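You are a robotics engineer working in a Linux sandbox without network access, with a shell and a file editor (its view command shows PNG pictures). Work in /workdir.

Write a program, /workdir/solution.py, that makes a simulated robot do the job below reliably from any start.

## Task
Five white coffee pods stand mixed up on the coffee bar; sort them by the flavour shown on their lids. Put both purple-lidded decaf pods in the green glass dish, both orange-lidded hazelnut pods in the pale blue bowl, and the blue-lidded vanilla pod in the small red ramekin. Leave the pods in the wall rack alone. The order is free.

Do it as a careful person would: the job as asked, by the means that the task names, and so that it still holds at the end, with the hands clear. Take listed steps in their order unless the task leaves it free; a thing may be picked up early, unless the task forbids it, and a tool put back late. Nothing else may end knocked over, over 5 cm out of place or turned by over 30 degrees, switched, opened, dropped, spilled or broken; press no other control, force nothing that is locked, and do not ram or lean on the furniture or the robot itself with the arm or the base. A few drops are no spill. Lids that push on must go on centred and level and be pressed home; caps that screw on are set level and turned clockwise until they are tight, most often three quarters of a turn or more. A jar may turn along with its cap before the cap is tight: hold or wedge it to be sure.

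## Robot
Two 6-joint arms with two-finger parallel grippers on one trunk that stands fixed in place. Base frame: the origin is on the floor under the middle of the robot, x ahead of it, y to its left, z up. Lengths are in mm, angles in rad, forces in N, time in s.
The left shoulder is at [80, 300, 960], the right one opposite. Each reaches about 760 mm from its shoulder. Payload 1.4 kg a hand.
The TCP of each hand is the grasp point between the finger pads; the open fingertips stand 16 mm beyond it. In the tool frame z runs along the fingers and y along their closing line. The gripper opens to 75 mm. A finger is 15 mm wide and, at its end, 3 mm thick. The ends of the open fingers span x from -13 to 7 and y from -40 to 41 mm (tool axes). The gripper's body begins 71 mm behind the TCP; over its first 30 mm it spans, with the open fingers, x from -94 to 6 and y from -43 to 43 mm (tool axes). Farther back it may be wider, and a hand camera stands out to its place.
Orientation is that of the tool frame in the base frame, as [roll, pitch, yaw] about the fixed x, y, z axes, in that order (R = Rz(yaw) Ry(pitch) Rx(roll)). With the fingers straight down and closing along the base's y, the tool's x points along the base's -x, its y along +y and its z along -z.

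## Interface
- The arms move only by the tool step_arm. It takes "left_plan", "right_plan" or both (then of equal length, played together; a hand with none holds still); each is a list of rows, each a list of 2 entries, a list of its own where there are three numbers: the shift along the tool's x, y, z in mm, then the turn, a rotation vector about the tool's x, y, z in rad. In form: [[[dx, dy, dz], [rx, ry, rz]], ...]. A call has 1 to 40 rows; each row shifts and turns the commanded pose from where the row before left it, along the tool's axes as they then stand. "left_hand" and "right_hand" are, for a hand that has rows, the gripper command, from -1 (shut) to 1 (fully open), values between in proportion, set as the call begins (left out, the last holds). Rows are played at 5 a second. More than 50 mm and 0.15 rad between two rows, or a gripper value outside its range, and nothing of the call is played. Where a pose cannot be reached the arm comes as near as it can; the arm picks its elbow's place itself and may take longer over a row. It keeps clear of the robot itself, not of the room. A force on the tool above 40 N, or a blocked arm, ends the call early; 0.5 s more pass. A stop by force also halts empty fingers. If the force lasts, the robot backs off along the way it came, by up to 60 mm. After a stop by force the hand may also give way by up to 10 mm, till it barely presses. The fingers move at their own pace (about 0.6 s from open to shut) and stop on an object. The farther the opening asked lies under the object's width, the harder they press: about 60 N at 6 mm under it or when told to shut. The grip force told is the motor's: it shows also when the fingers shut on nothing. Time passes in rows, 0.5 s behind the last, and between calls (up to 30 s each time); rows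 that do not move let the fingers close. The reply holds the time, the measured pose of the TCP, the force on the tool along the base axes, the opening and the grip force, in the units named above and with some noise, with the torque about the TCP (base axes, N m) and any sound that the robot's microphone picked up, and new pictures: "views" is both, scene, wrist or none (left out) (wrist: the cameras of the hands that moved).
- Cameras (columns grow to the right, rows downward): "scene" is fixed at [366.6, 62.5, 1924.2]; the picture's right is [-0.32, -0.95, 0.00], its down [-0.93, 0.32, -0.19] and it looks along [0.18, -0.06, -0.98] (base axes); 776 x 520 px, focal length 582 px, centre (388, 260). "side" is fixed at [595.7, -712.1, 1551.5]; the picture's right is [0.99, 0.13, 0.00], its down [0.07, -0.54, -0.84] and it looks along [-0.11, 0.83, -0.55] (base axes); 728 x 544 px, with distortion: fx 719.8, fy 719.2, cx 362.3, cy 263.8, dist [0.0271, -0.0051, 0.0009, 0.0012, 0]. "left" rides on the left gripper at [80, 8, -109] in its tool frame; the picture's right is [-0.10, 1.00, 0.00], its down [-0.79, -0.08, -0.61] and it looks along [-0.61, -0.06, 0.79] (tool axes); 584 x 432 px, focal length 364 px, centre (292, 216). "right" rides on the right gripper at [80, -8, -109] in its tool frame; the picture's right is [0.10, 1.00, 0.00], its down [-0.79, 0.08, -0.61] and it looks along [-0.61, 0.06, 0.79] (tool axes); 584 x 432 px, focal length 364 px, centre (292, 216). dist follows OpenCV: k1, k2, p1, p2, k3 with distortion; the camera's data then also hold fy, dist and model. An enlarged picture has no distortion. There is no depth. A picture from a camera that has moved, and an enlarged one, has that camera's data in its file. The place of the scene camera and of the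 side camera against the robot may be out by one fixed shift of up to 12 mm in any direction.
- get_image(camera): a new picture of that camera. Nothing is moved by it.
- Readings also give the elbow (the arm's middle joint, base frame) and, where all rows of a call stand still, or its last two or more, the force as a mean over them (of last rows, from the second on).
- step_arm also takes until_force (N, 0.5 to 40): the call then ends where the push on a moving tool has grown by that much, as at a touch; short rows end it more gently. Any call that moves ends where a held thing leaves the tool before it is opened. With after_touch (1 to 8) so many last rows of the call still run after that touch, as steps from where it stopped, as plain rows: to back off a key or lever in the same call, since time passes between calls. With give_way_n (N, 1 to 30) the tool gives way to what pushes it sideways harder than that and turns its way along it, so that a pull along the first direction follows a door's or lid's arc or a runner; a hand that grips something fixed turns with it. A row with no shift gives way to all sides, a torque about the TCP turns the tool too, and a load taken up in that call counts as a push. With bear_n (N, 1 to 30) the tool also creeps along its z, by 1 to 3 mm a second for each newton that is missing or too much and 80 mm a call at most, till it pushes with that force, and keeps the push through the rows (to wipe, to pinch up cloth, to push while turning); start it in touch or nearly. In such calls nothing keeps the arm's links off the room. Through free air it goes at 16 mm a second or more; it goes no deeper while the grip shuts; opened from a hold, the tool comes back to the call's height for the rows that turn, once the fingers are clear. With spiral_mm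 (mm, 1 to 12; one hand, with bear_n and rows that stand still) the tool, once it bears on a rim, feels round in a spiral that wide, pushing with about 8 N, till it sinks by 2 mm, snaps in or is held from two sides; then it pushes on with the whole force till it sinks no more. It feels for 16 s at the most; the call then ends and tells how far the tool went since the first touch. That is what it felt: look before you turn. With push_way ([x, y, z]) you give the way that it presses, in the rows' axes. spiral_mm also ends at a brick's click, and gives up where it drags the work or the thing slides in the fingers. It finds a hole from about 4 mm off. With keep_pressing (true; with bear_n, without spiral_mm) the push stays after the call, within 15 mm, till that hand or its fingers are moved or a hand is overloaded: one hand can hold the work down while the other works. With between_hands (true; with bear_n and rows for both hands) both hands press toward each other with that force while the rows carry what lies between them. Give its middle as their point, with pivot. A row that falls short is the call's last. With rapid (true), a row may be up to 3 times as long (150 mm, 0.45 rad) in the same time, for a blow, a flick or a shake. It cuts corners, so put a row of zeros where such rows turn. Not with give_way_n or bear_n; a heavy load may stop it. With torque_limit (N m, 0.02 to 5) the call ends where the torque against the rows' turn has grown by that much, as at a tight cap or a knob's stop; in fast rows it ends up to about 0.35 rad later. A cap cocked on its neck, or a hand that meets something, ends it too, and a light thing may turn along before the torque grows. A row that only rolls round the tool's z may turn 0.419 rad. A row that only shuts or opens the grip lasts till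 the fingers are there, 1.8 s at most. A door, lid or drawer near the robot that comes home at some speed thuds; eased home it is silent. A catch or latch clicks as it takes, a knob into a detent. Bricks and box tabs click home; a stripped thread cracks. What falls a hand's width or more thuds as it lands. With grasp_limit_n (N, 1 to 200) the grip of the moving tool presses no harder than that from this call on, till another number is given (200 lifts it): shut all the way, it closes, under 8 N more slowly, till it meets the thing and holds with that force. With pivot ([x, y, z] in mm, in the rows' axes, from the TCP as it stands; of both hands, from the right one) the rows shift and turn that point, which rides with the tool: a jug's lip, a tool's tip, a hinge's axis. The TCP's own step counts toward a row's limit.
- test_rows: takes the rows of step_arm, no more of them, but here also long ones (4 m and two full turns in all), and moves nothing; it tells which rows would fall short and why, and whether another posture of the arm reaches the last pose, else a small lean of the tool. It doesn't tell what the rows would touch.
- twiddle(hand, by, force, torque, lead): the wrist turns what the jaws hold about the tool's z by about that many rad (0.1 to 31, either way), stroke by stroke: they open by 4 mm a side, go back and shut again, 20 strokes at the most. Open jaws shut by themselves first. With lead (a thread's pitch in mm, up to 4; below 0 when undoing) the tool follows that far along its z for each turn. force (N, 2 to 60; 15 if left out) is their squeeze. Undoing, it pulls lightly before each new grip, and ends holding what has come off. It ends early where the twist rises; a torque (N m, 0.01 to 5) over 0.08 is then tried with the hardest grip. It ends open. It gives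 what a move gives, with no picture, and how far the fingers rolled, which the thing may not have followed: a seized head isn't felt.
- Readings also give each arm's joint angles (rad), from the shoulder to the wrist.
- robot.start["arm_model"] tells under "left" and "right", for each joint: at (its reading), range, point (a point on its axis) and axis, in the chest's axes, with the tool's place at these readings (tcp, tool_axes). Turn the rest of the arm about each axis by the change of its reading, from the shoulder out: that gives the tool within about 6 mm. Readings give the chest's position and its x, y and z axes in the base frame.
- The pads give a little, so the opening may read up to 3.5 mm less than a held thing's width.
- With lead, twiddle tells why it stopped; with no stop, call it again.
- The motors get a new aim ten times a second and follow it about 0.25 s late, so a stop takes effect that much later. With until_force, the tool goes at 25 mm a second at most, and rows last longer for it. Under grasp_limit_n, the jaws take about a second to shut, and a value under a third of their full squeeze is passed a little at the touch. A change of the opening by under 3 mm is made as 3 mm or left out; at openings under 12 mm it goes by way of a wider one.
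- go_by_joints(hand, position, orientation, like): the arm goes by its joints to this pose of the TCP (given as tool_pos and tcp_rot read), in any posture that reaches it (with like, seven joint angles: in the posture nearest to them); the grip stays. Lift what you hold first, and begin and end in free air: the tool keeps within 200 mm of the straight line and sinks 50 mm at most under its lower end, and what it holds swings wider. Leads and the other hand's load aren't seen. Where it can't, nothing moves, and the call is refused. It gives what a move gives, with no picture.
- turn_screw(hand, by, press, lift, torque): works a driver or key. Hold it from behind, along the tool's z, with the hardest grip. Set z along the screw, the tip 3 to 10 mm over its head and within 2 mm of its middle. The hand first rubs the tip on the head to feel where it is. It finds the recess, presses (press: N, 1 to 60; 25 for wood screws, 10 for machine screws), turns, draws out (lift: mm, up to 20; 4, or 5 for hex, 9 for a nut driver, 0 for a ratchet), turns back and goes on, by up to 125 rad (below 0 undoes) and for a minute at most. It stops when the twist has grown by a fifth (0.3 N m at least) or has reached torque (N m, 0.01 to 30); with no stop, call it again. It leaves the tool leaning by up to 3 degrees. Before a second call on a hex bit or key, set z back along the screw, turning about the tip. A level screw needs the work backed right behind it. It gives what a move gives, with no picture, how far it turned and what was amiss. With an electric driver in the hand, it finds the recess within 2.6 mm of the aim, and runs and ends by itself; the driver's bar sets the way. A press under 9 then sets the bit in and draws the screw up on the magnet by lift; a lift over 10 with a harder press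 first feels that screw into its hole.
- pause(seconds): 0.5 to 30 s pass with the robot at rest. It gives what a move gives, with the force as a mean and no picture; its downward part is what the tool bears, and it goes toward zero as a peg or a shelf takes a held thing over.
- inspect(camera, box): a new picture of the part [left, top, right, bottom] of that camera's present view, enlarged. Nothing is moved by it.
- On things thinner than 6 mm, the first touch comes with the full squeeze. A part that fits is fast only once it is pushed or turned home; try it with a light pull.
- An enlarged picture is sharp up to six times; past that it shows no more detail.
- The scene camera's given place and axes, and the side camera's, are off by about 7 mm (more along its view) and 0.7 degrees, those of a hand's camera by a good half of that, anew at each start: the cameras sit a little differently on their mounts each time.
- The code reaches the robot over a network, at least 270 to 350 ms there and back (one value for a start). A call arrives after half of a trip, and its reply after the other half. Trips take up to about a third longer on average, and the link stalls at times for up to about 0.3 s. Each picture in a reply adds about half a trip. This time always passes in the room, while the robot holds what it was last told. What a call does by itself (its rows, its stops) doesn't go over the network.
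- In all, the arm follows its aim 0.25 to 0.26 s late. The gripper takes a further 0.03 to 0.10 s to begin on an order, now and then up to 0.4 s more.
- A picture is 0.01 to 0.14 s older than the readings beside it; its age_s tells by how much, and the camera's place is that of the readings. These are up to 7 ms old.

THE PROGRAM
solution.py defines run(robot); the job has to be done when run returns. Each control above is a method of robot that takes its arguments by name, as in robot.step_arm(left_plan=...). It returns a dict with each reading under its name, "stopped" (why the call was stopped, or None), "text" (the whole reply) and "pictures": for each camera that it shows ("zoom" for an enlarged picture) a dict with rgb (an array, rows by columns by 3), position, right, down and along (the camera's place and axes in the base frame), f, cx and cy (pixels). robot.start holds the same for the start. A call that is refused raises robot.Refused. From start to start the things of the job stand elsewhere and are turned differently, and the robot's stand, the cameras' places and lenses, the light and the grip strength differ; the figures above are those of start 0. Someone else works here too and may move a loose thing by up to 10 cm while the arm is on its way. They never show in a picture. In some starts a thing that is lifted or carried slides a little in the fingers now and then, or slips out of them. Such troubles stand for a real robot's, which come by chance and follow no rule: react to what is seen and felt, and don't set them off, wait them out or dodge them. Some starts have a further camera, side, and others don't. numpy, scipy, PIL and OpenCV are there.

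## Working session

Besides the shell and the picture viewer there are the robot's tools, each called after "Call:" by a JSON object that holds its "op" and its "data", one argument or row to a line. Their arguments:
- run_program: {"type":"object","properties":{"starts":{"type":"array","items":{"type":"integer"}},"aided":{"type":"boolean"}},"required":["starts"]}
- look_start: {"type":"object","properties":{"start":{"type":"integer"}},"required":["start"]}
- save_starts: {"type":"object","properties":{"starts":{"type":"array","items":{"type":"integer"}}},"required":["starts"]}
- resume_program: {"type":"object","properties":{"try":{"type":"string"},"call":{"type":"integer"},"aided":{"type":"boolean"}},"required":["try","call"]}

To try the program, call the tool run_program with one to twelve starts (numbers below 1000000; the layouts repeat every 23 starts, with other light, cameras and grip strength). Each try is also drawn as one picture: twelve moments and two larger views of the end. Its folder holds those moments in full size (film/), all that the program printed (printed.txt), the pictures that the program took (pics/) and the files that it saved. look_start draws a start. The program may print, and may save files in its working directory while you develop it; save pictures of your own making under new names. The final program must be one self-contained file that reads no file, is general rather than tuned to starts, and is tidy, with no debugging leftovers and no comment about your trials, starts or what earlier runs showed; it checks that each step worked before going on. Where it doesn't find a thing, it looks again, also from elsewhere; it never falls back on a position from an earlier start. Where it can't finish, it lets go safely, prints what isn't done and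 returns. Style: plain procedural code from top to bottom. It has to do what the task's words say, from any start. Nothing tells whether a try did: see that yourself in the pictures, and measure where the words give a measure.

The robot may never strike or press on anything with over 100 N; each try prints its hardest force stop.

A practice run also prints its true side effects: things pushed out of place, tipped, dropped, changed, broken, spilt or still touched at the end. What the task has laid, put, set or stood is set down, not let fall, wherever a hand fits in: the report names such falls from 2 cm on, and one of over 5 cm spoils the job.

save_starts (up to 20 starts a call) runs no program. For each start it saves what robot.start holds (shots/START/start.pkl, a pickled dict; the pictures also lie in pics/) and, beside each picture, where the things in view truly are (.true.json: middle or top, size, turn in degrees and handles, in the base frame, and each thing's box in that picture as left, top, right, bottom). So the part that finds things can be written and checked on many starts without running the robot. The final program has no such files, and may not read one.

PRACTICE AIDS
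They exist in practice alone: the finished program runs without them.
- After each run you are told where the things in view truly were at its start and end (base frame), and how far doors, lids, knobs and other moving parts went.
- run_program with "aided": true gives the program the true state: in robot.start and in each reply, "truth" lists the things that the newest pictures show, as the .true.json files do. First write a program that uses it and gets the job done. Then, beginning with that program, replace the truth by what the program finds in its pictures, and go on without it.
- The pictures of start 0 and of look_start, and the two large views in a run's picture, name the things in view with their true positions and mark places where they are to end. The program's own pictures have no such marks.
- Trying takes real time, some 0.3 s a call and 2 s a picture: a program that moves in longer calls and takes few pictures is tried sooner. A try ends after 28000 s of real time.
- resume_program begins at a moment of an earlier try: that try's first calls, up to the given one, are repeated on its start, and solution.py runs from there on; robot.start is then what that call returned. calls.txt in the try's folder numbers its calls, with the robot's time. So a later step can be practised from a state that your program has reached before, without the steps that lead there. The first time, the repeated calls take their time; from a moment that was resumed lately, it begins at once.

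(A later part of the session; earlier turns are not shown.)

```bash
cd /workdir/runs/003_start0; ls . pics; cat calls.txt | cut -c1-200; cat printed.txt | cut -c1-260 | sed -n 6,32p
```

```text
.:
calls.txt
film
film.png
log.pkl
pics
printed.txt
solution.py

pics:
000_left.json
000_left.png
000_right.json
000_right.png
000_scene.json
000_scene.png
000_side.json
000_side.png
001_zoom.json
001_zoom.png
002_zoom.json
002_zoom.png
003_zoom.json
003_zoom.png
004_zoom.json
004_zoom.png
005_zoom.json
005_zoom.png
011_left.json
011_left.png
012_left.json
012_left.png
012_scene.json
012_scene.png
013_zoom.json
013_zoom.png
014_zoom.json
014_zoom.png
015_left.json
015_left.png
015_scene.json
015_scene.png
016_zoom.json
016_zoom.png
017_zoom.json
017_zoom.png
019_left.json
019_left.png
020_left.json
020_left.png
022_left.json
022_left.png
022_scene.json
022_scene.png
1 0.2 s inspect
2 0.8 s inspect
3 1.3 s inspect
4 1.8 s inspect
5 2.3 s inspect
6 4.8 s step_arm
7 5.8 s step_arm
8 6.9 s step_arm
9 7.9 s step_arm
10 9.8 s step_arm
11 12.0 s step_arm
12 12.7 s inspect
13 13.3 s inspect
14 16.3 s step_arm
15 17.0 s inspect
16 17.5 s inspect
17 18.0 s test_rows
18 20.9 s step_arm
19 23.7 s step_arm
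20 26.6 s step_arm
left [ 380.  300. 1040.] 0 err [  8.9   1.2 -30. ] [ 0.21 -0.97 -0.09] None [0.2, 0.9, -2.1] [-0.002, 0.393, 0.0, 1.229, 1.503, 1.574, -0.002] 4.8
t: 4.8
left_tool_pos: [388.9, 301.2, 1010.0]
left_tcp_rot: [3.138, 0.017, 3.14]
left_force: [0.2, 0.9, -2.1]
left_wrist_torque: [0.03, -0.18, -0.05]
left_gripper_width: 75.1
left_grasp_force: 0.2
left_joint angles: [-0.002, 0.393, 0.0, 1.229, 1.503, 1.574, -0.002]
left_elbow: [180.9, 300.0, 1204.0]
left hand out of reach, approached as far as the arm can: row 7 (row 7: joint 4 at its end (1 is at the shoulder); short by 24.0 mm and 0.0 rad)
right_tool_pos: [393.5, -302.7, 884.5]
right_tcp_rot: [-3.137, -0.014, -3.14]
right_force: [0.2, -0.9, -0.2]
right_wrist_torque: [-0.01, -0.01, 0.05]
right_gripper_width: 75.1
right_grasp_force: 0.2
right_joint angles: [-0.003, 0.468, 0.0, 1.63, 1.058, 1.576, -0.007]
right_elbow: [198.9, -300.9, 1195.9]
left joints allow a turn about the tool's z of: [2.094, -2.094]
chest position: [0.2, -0.0, 960.1]
chest axes: [[1.0, 0.0, 0.0], [0.0, 1.0, 0.0], [0.0, 0.0, 1.0]]
left [ 380.  300. 1040.] 0 err [  9.    1.2 -30. ] [ 0.21 -0.97 -0.09] None [-0.3, 0.4, -2.3] [-0.002, 0.393, 0.0, 1.229, 1.503, 1.574, -0.002] 5.8
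left [ 380.  300. 1040.] 0 err [  9.    1.2 -29.9] [ 0.21 -0.97 -0.09] None [0.4, 0.4, -1.9] [-0.002, 0.393, 0.0, 1.229, 1.503, 1.574, -0.002] 6.9
left [ 380.  300. 1040.] 0 err [  9.    1.1 -29.8] [ 0.21 -0.97 -0.09] None [-0.2, 0.0, -2.3] [-0.002, 0.393, 0.0, 1.229, 1.503, 1.574, -0.002] 7.9
left [ 480.  300. 1100.] 25 err [ -0.1   1.3 -21.2] [ 0.29 -0.21  0.04] None [-8.5, 0.9, -6.6] [-0.002, 0.445, 0.0, 0.885, 1.372, 1.574, -0.003] 9.8
left [ 560.  200. 1080.] 45 err [  3.5   1.3 -25.9] [-0.19  0.23  0.43] None [8.7, -0.9, 3.9] [0.192, 0.424, 0.0, 1.166, 0.77, 1.567, 0.003] 12.0
```

View /workdir/runs/003_start0/film.png

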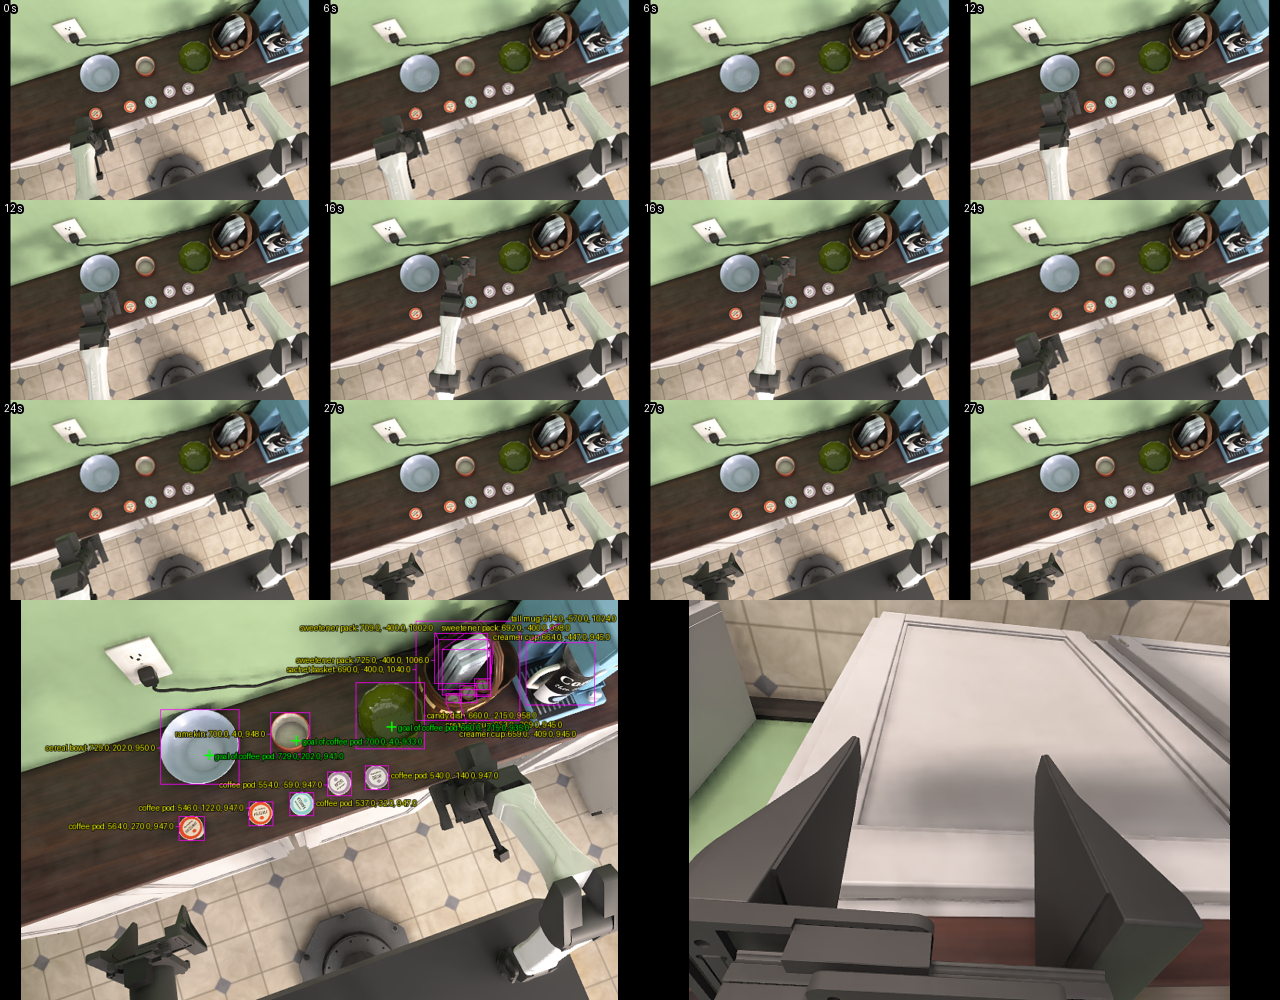

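```bash
cd /workdir/runs/003_start0/pics; cat > /workdir/dev/cat.py <<'E'
import sys,cv2,numpy as np
out=sys.argv[1];cols=int(sys.argv[2]);w=int(sys.argv[3])
ims=[]
for f in sys.argv[4:]:
    im=cv2.imread(f); h=int(w*0.74)
    s=min(w/im.shape[1],h/im.shape[0]); im=cv2.resize(im,None,fx=s,fy=s,interpolation=cv2.INTER_AREA)
    c=np.zeros((h,w,3),np.uint8); c[:im.shape[0],:im.shape[1]]=im[:h,:w]
    cv2.putText(c,f.split('/')[-1][:-4],(3,14),0,0.5,(0,255,255),1); ims.append(c)
while len(ims)%cols: ims.append(np.zeros_like(ims[0]))
cv2.imwrite(out,np.vstack([np.hstack(ims[i:i+cols]) for i in range(0,len(ims),cols)]))
E
python3 /workdir/dev/cat.py /workdir/dev/a.png 3 640 001_zoom.png 002_zoom.png 003_zoom.png 004_zoom.png 005_zoom.png 013_zoom.png 014_zoom.png 016_zoom.png 017_zoom.png;  python3 /workdir/dev/cat.py /workdir/dev/b.png 3 584 011_left.png 012_left.png 015_left.png 019_left.png 020_left.png 022_left.png
```

```text
(no output)
```

View /workdir/dev/a.png

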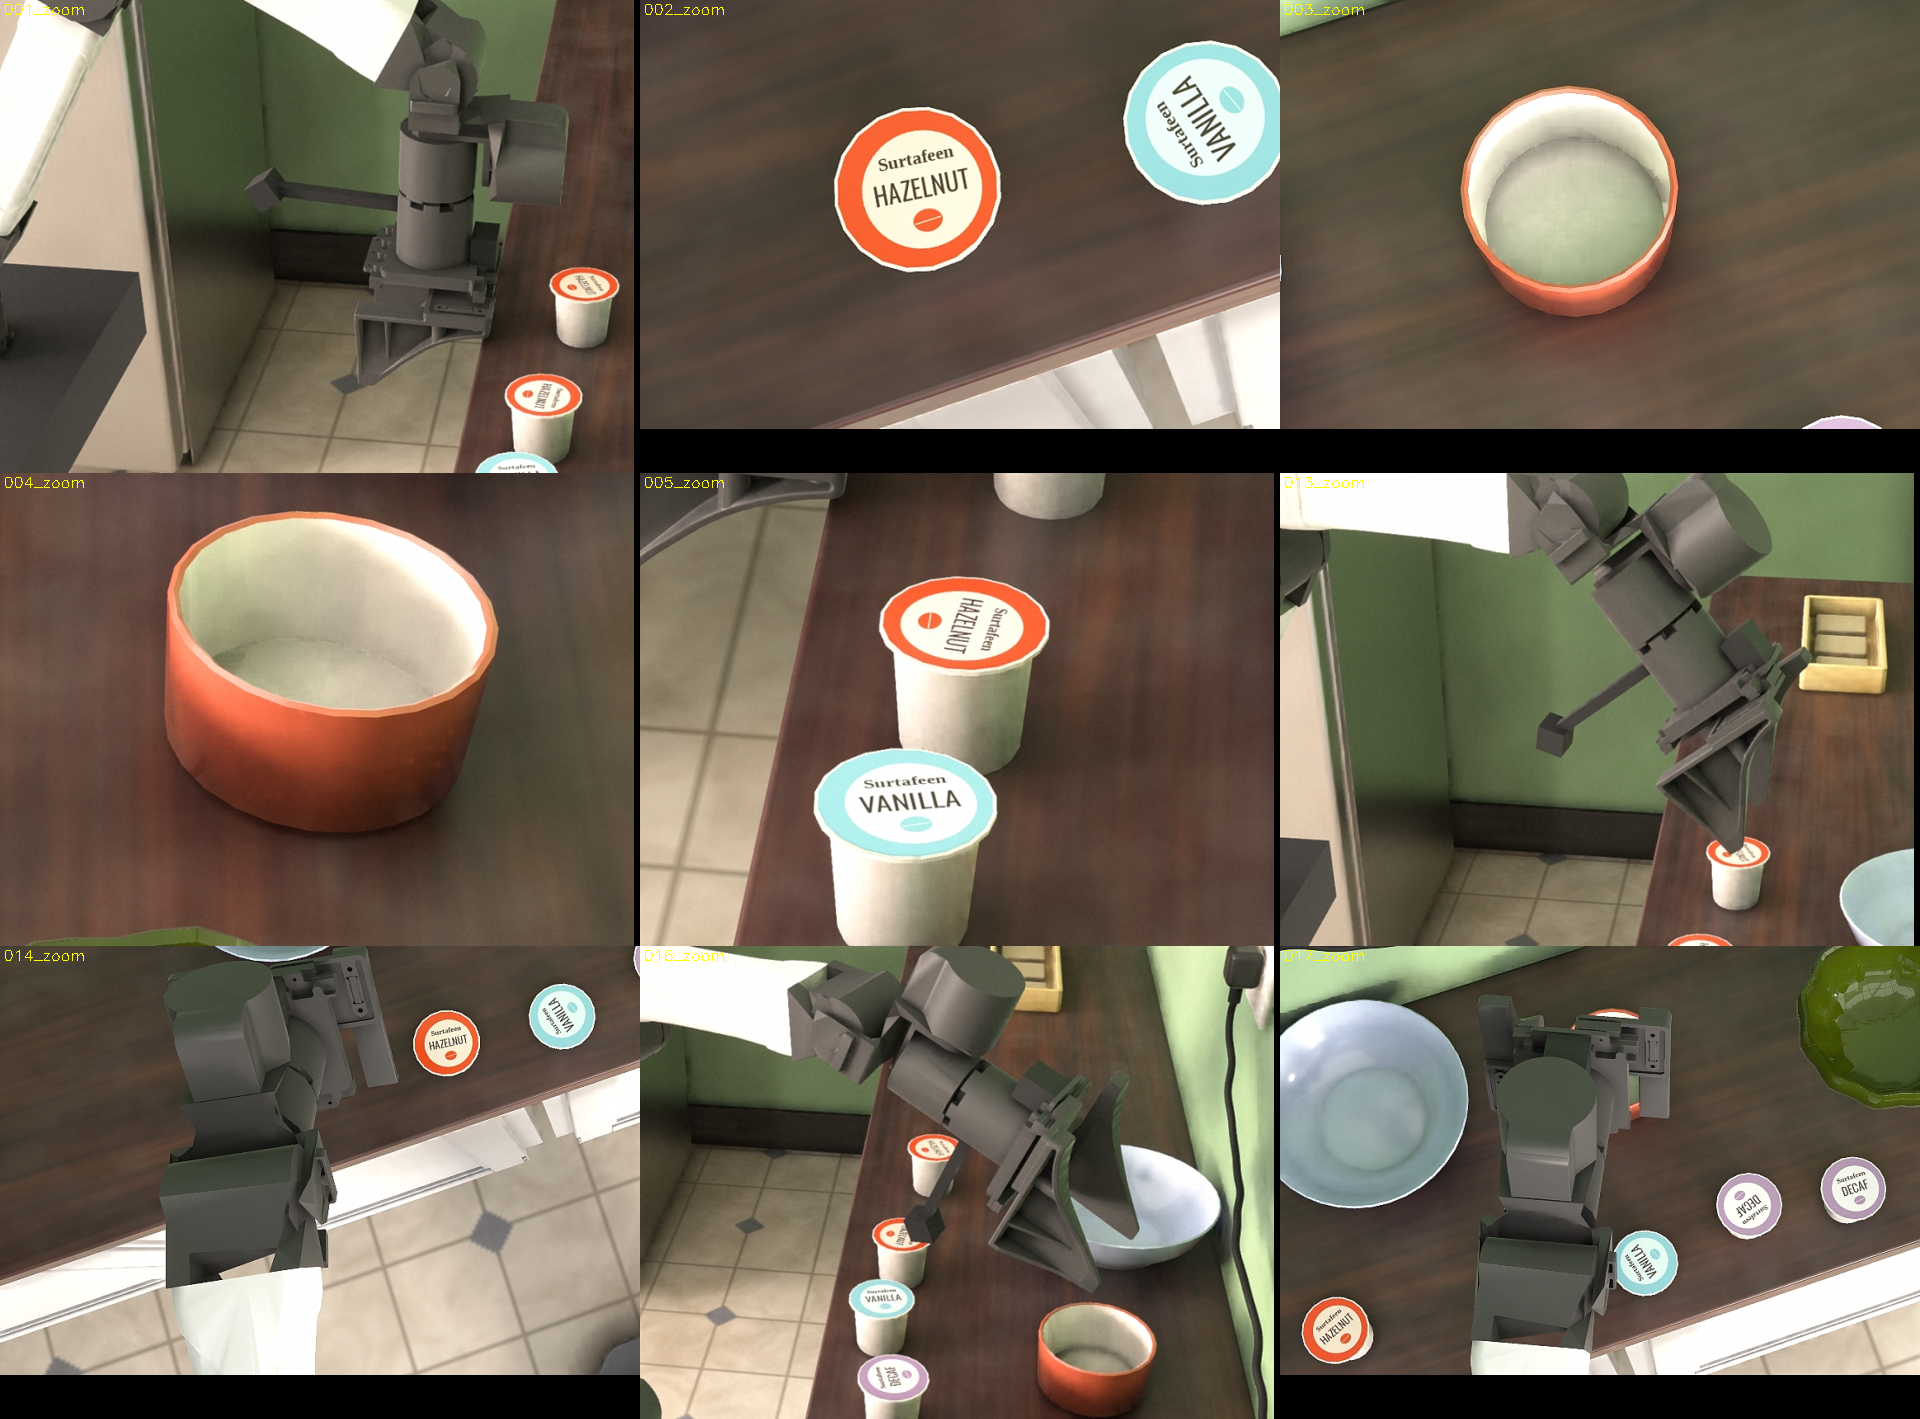

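View /workdir/dev/b.png

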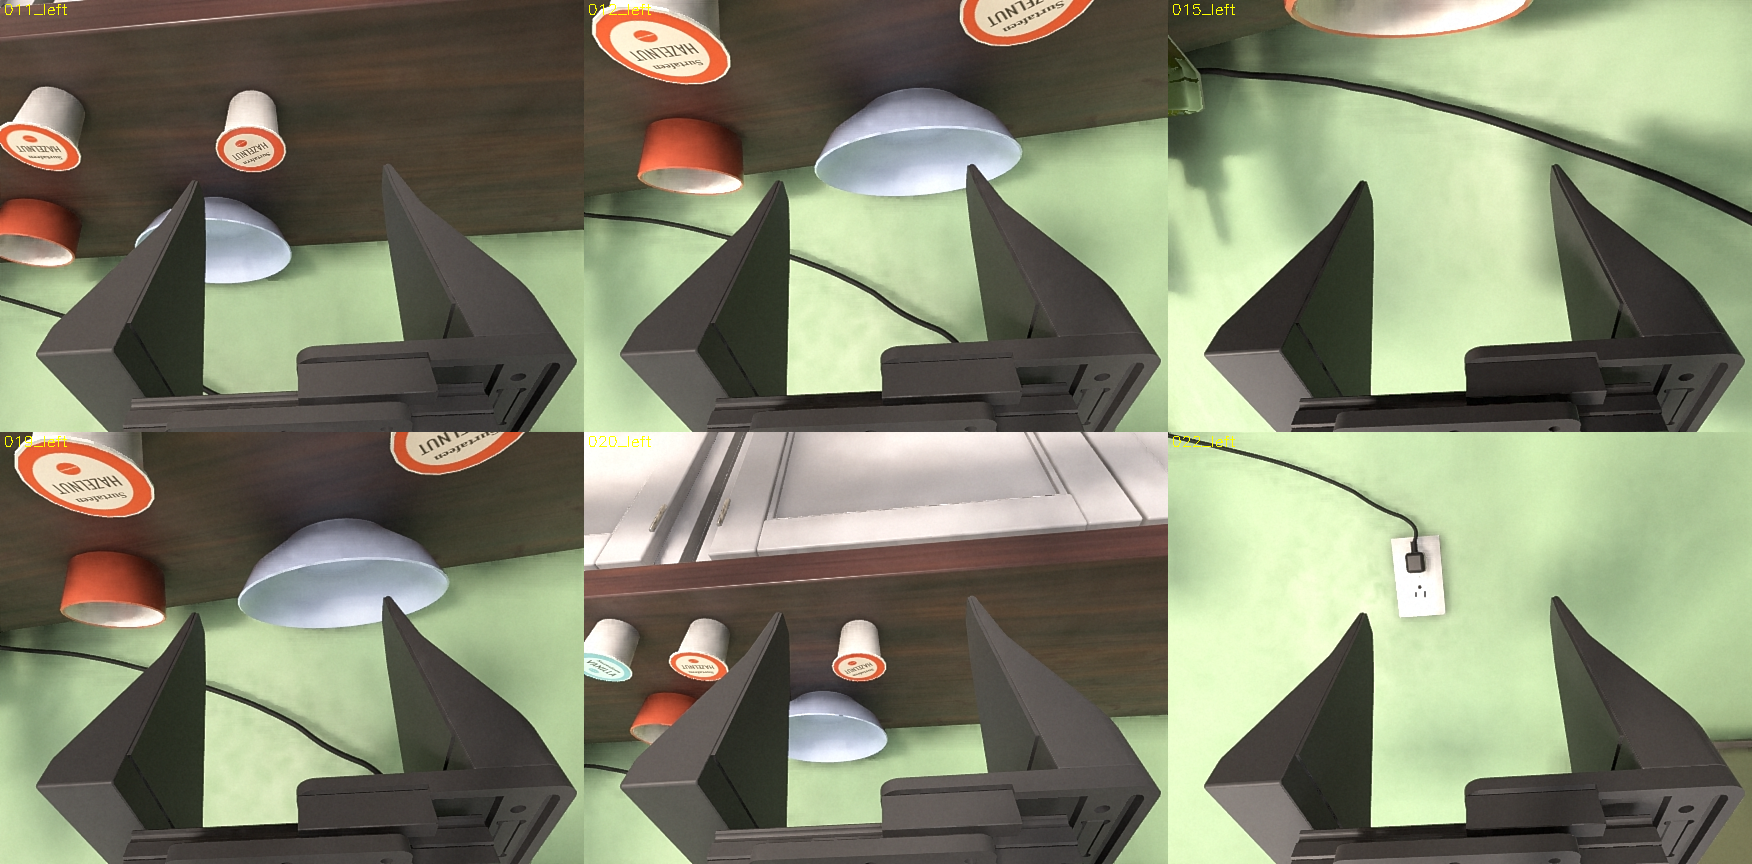

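```bash
cd /workdir; cat > dev/kin.py <<'E'
import numpy as np, pickle
from scipy.spatial.transform import Rotation as Rot
def pose(r,h):
    return np.array(r[h+'_tool_pos']), Rot.from_euler('xyz',r[h+'_tcp_rot']).as_matrix()
def ori(az,th):
    u=np.array([np.cos(az),np.sin(az),0]); up=np.array([0,0,1.])
    z=np.sin(th)*u-np.cos(th)*up; x=-np.cos(th)*u-np.sin(th)*up
    return np.c_[x,np.cross(z,x),z]
def rows(p0,R0,p1,R1,step=25,ang=0.1):
    rv=Rot.from_matrix(R0.T@R1).as_rotvec()
    n=int(max(1,np.ceil(np.linalg.norm(p1-p0)/step),np.ceil(np.linalg.norm(rv)/ang)))
    out=[];R=R0
    for i in range(n):
        out.append([(R.T@(p1-p0)/n).tolist(),(rv/n).tolist()])
        R=R@Rot.from_rotvec(rv/n).as_matrix()
    return out
def fk(m,q):
    R=np.eye(3);t=np.zeros(3)
    for a,p,q0,qq in zip(m['axis'],m['point'],m['at'],q):
        a=np.array(a);p=np.array(p)
        if not a.any(): continue
        Q=Rot.from_rotvec(a/np.linalg.norm(a)*(qq-q0)).as_matrix()
        t=t+R@(p-Q@p);R=R@Q
    return t+R@np.array(m['tcp'])+[0,0,960],R@np.array(m['tool_axes']).T
def reach(h,p,R):
    W=p-167.5*R[:,2]-44*R[:,0]
    b=np.array([60,300 if h=='left' else -300,960.])
    u=(W-b)*[1,1,0];u/=np.linalg.norm(u)
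    d=np.array([R[:,2]@u,R[2,2]]);d/=np.linalg.norm(d)
    j=np.array([(W-b)@u-20,W[2]-960])-73.6*d
    L=np.linalg.norm(j)
    if L>516: return L,0
    fore=np.arctan2(j[0],j[1])+np.arccos((252.3**2+L*L-264**2)/(2*252.3*L))
    return L,np.arctan2(d[0],d[1])%(2*np.pi)-fore-0.24
E
cat dev/kin.py > solution.py; cat >> solution.py <<'E'
def run(robot):
    log=[robot.start]
    r=robot.start
    H=('left','right')
    cmd={h:pose(r,h) for h in H}
    edge=min(t['centre'][0] for t in r['truth'] if t['name']=='sachet basket')-200 if isinstance(r['truth'],list) else 490
    def go(tg,**k):
        pl={}
        for h,(p,R) in tg.items():
            pl[h+'_plan']=rows(*cmd[h],p,R)
        n=max(len(v) for v in pl.values())
        for v in pl.values(): v+=[[[0,0,0],[0,0,0]]]*(n-len(v))
        r=robot.step_arm(**pl,**k)
        for h,(p,R) in tg.items():
            cmd[h]=(p,R)
            pm,Rm=pose(r,h)
            print(h,p.round(),'err',(pm-p).round(1),np.degrees(Rot.from_matrix(Rm@R.T).as_rotvec()).round(2),r['stopped'],r[h+'_force'],np.round(reach(h,p,R),2),r[h+'_joint angles'][4],'short' in r['text'])
        r=dict(r);r['cmd']=dict(cmd)
        log.append(r)
        return r
    def P(h,x,y,z,th,daz=0):
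        s=1 if h=='left' else -1
        az=np.arctan2(s*y-s*300,x-60)
        return np.array([x,s*y,z],float),ori(az+s*np.radians(daz),np.radians(th))
    go({h:(cmd[h][0]+[-10,0,100],cmd[h][1]) for h in H})
    go({h:P(h,380,300,1080,25) for h in H})
    go({h:P(h,300,400,1150,45,0) for h in H},views='both')
    log.append(robot.inspect(camera='scene',box=[194,130,582,390]))
    e=edge-490
    for h in H:
        for a in [(400,250,1100,22,-10),(450+e,150,1100,25,0),(420,120,1100,20,-20),(480+e,100,1070,35,0),(460+e,60,1040,45,0),(400,100,1020,55,0),(420,150,1000,65,0),(440+e,50,1010,60,15),(500+e,100,1060,40,20),(520+e,200,1070,40,-20),(560+e,50,1060,45,0),(600+e,100,1070,50,0),(430,200,1090,25,-25),(430,200,1090,25,10),(450+e,150,1100,25,0)]:
            go({h:P(h,*a)},views='wrist')
        go({h:P(h,300,400,1150,45,0)})
    pickle.dump(log,open('log.pkl','wb'))
E
python3 - <<'E'
import sys; sys.path.insert(0,'/workdir/dev')
from kin import *
for h in ['left']:
  for a in [(380,300,1080,25,0),(300,400,1150,45,0),(400,250,1100,22,-10),(450,150,1100,25,0),(420,120,1100,20,-20),(480,100,1070,35,0),(460,60,1040,45,0),(400,100,1020,55,0),(420,150,1000,65,0),(440,50,1010,60,15),(500,100,1060,40,20),(520,200,1070,40,-20),(560,50,1060,45,0),(600,100,1070,50,0),(430,200,1090,25,-25),(430,200,1090,25,10)]:
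    x,y,z,th,daz=a
    R=ori(np.arctan2(y-300,x-60)+np.radians(daz),np.radians(th));p=np.array([x,y,z])
    print(a,np.round(reach(h,p,R),2),(p+R@[80,8,-109]).round())
for s in range(40):
    d=pickle.load(open(f'/workdir/shots/{s}/start.pkl','rb'))
    if any('dist' in d['pictures'][c] for c in ('scene','left','right')): print('dist',s)
    if s<8: print([ (c,d['pictures'][c]['f'],d['pictures'][c]['rgb'].shape) for c in ('left','right')])
E
```

```text
(380, 300, 1080, 25, 0) [429.14   1.27] [ 261.  308. 1145.]
(300, 400, 1150, 45, 0) [404.32   1.18] [ 174.  356. 1171.]
(400, 250, 1100, 22, -10) [469.17   1.46] [ 293.  294. 1171.]
(450, 150, 1100, 25, 0) [504.97   1.52] [ 342.  200. 1165.]
(420, 120, 1100, 20, -20) [514.05   1.75] [ 348.  207. 1175.]
(480, 100, 1070, 35, 0) [477.83   1.09] [ 368.  162. 1113.]
(460, 60, 1040, 45, 0) [416.67   0.64] [ 350.  136. 1061.]
(400, 100, 1020, 55, 0) [3.0951e+02 2.7000e-01] [ 288.  175. 1017.]
(420, 150, 1000, 65, 0) [ 2.4894e+02 -9.0000e-02] [301. 208. 974.]
(440, 50, 1010, 60, 15) [3.3051e+02 1.0000e-01] [315. 100. 995.]
(500, 100, 1060, 40, 20) [470.61   0.97] [ 370.  118. 1092.]
(520, 200, 1070, 40, -20) [468.27   1.  ] [ 413.  277. 1102.]
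(560, 50, 1060, 45, 0) [500.68   0.94] [ 444.  117. 1081.]
(600, 100, 1070, 50, 0) [498.76   0.83] [ 476.  154. 1079.]
(430, 200, 1090, 25, -25) [479.71   1.43] [ 344.  283. 1155.]
(430, 200, 1090, 25, 10) [475.67   1.37] [ 313.  219. 1155.]
[('left', 364.2, (432, 584, 3)), ('right', 364.2, (432, 584, 3))]
[('left', 364.2, (432, 584, 3)), ('right', 364.2, (432, 584, 3))]
[('left', 364.2, (432, 584, 3)), ('right', 364.2, (432, 584, 3))]
[('left', 364.2, (432, 584, 3)), ('right', 364.2, (432, 584, 3))]
[('left', 364.2, (432, 584, 3)), ('right', 364.2, (432, 584, 3))]
[('left', 364.2, (432, 584, 3)), ('right', 364.2, (432, 584, 3))]
[('left', 364.2, (432, 584, 3)), ('right', 364.2, (432, 584, 3))]
[('left', 364.2, (432, 584, 3)), ('right', 364.2, (432, 584, 3))]
```

```bash
cd /workdir; sed -i 's/(420,120,1100,20,-20)/(400,150,1090,26,-20)/' solution.py; sed -i "s/    edge=min.*/    T=r['truth']; T=T if isinstance(T,list) else T['things']; print(type(r['truth'])); edge=min(t['centre'][0] for t in T if t['name']=='sachet basket')-200/" solution.py; grep -n "edge=" solution.py
```

```text
40:    T=r['truth']; T=T if isinstance(T,list) else T['things']; print(type(r['truth'])); edge=min(t['centre'][0] for t in T if t['name']=='sachet basket')-200
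```

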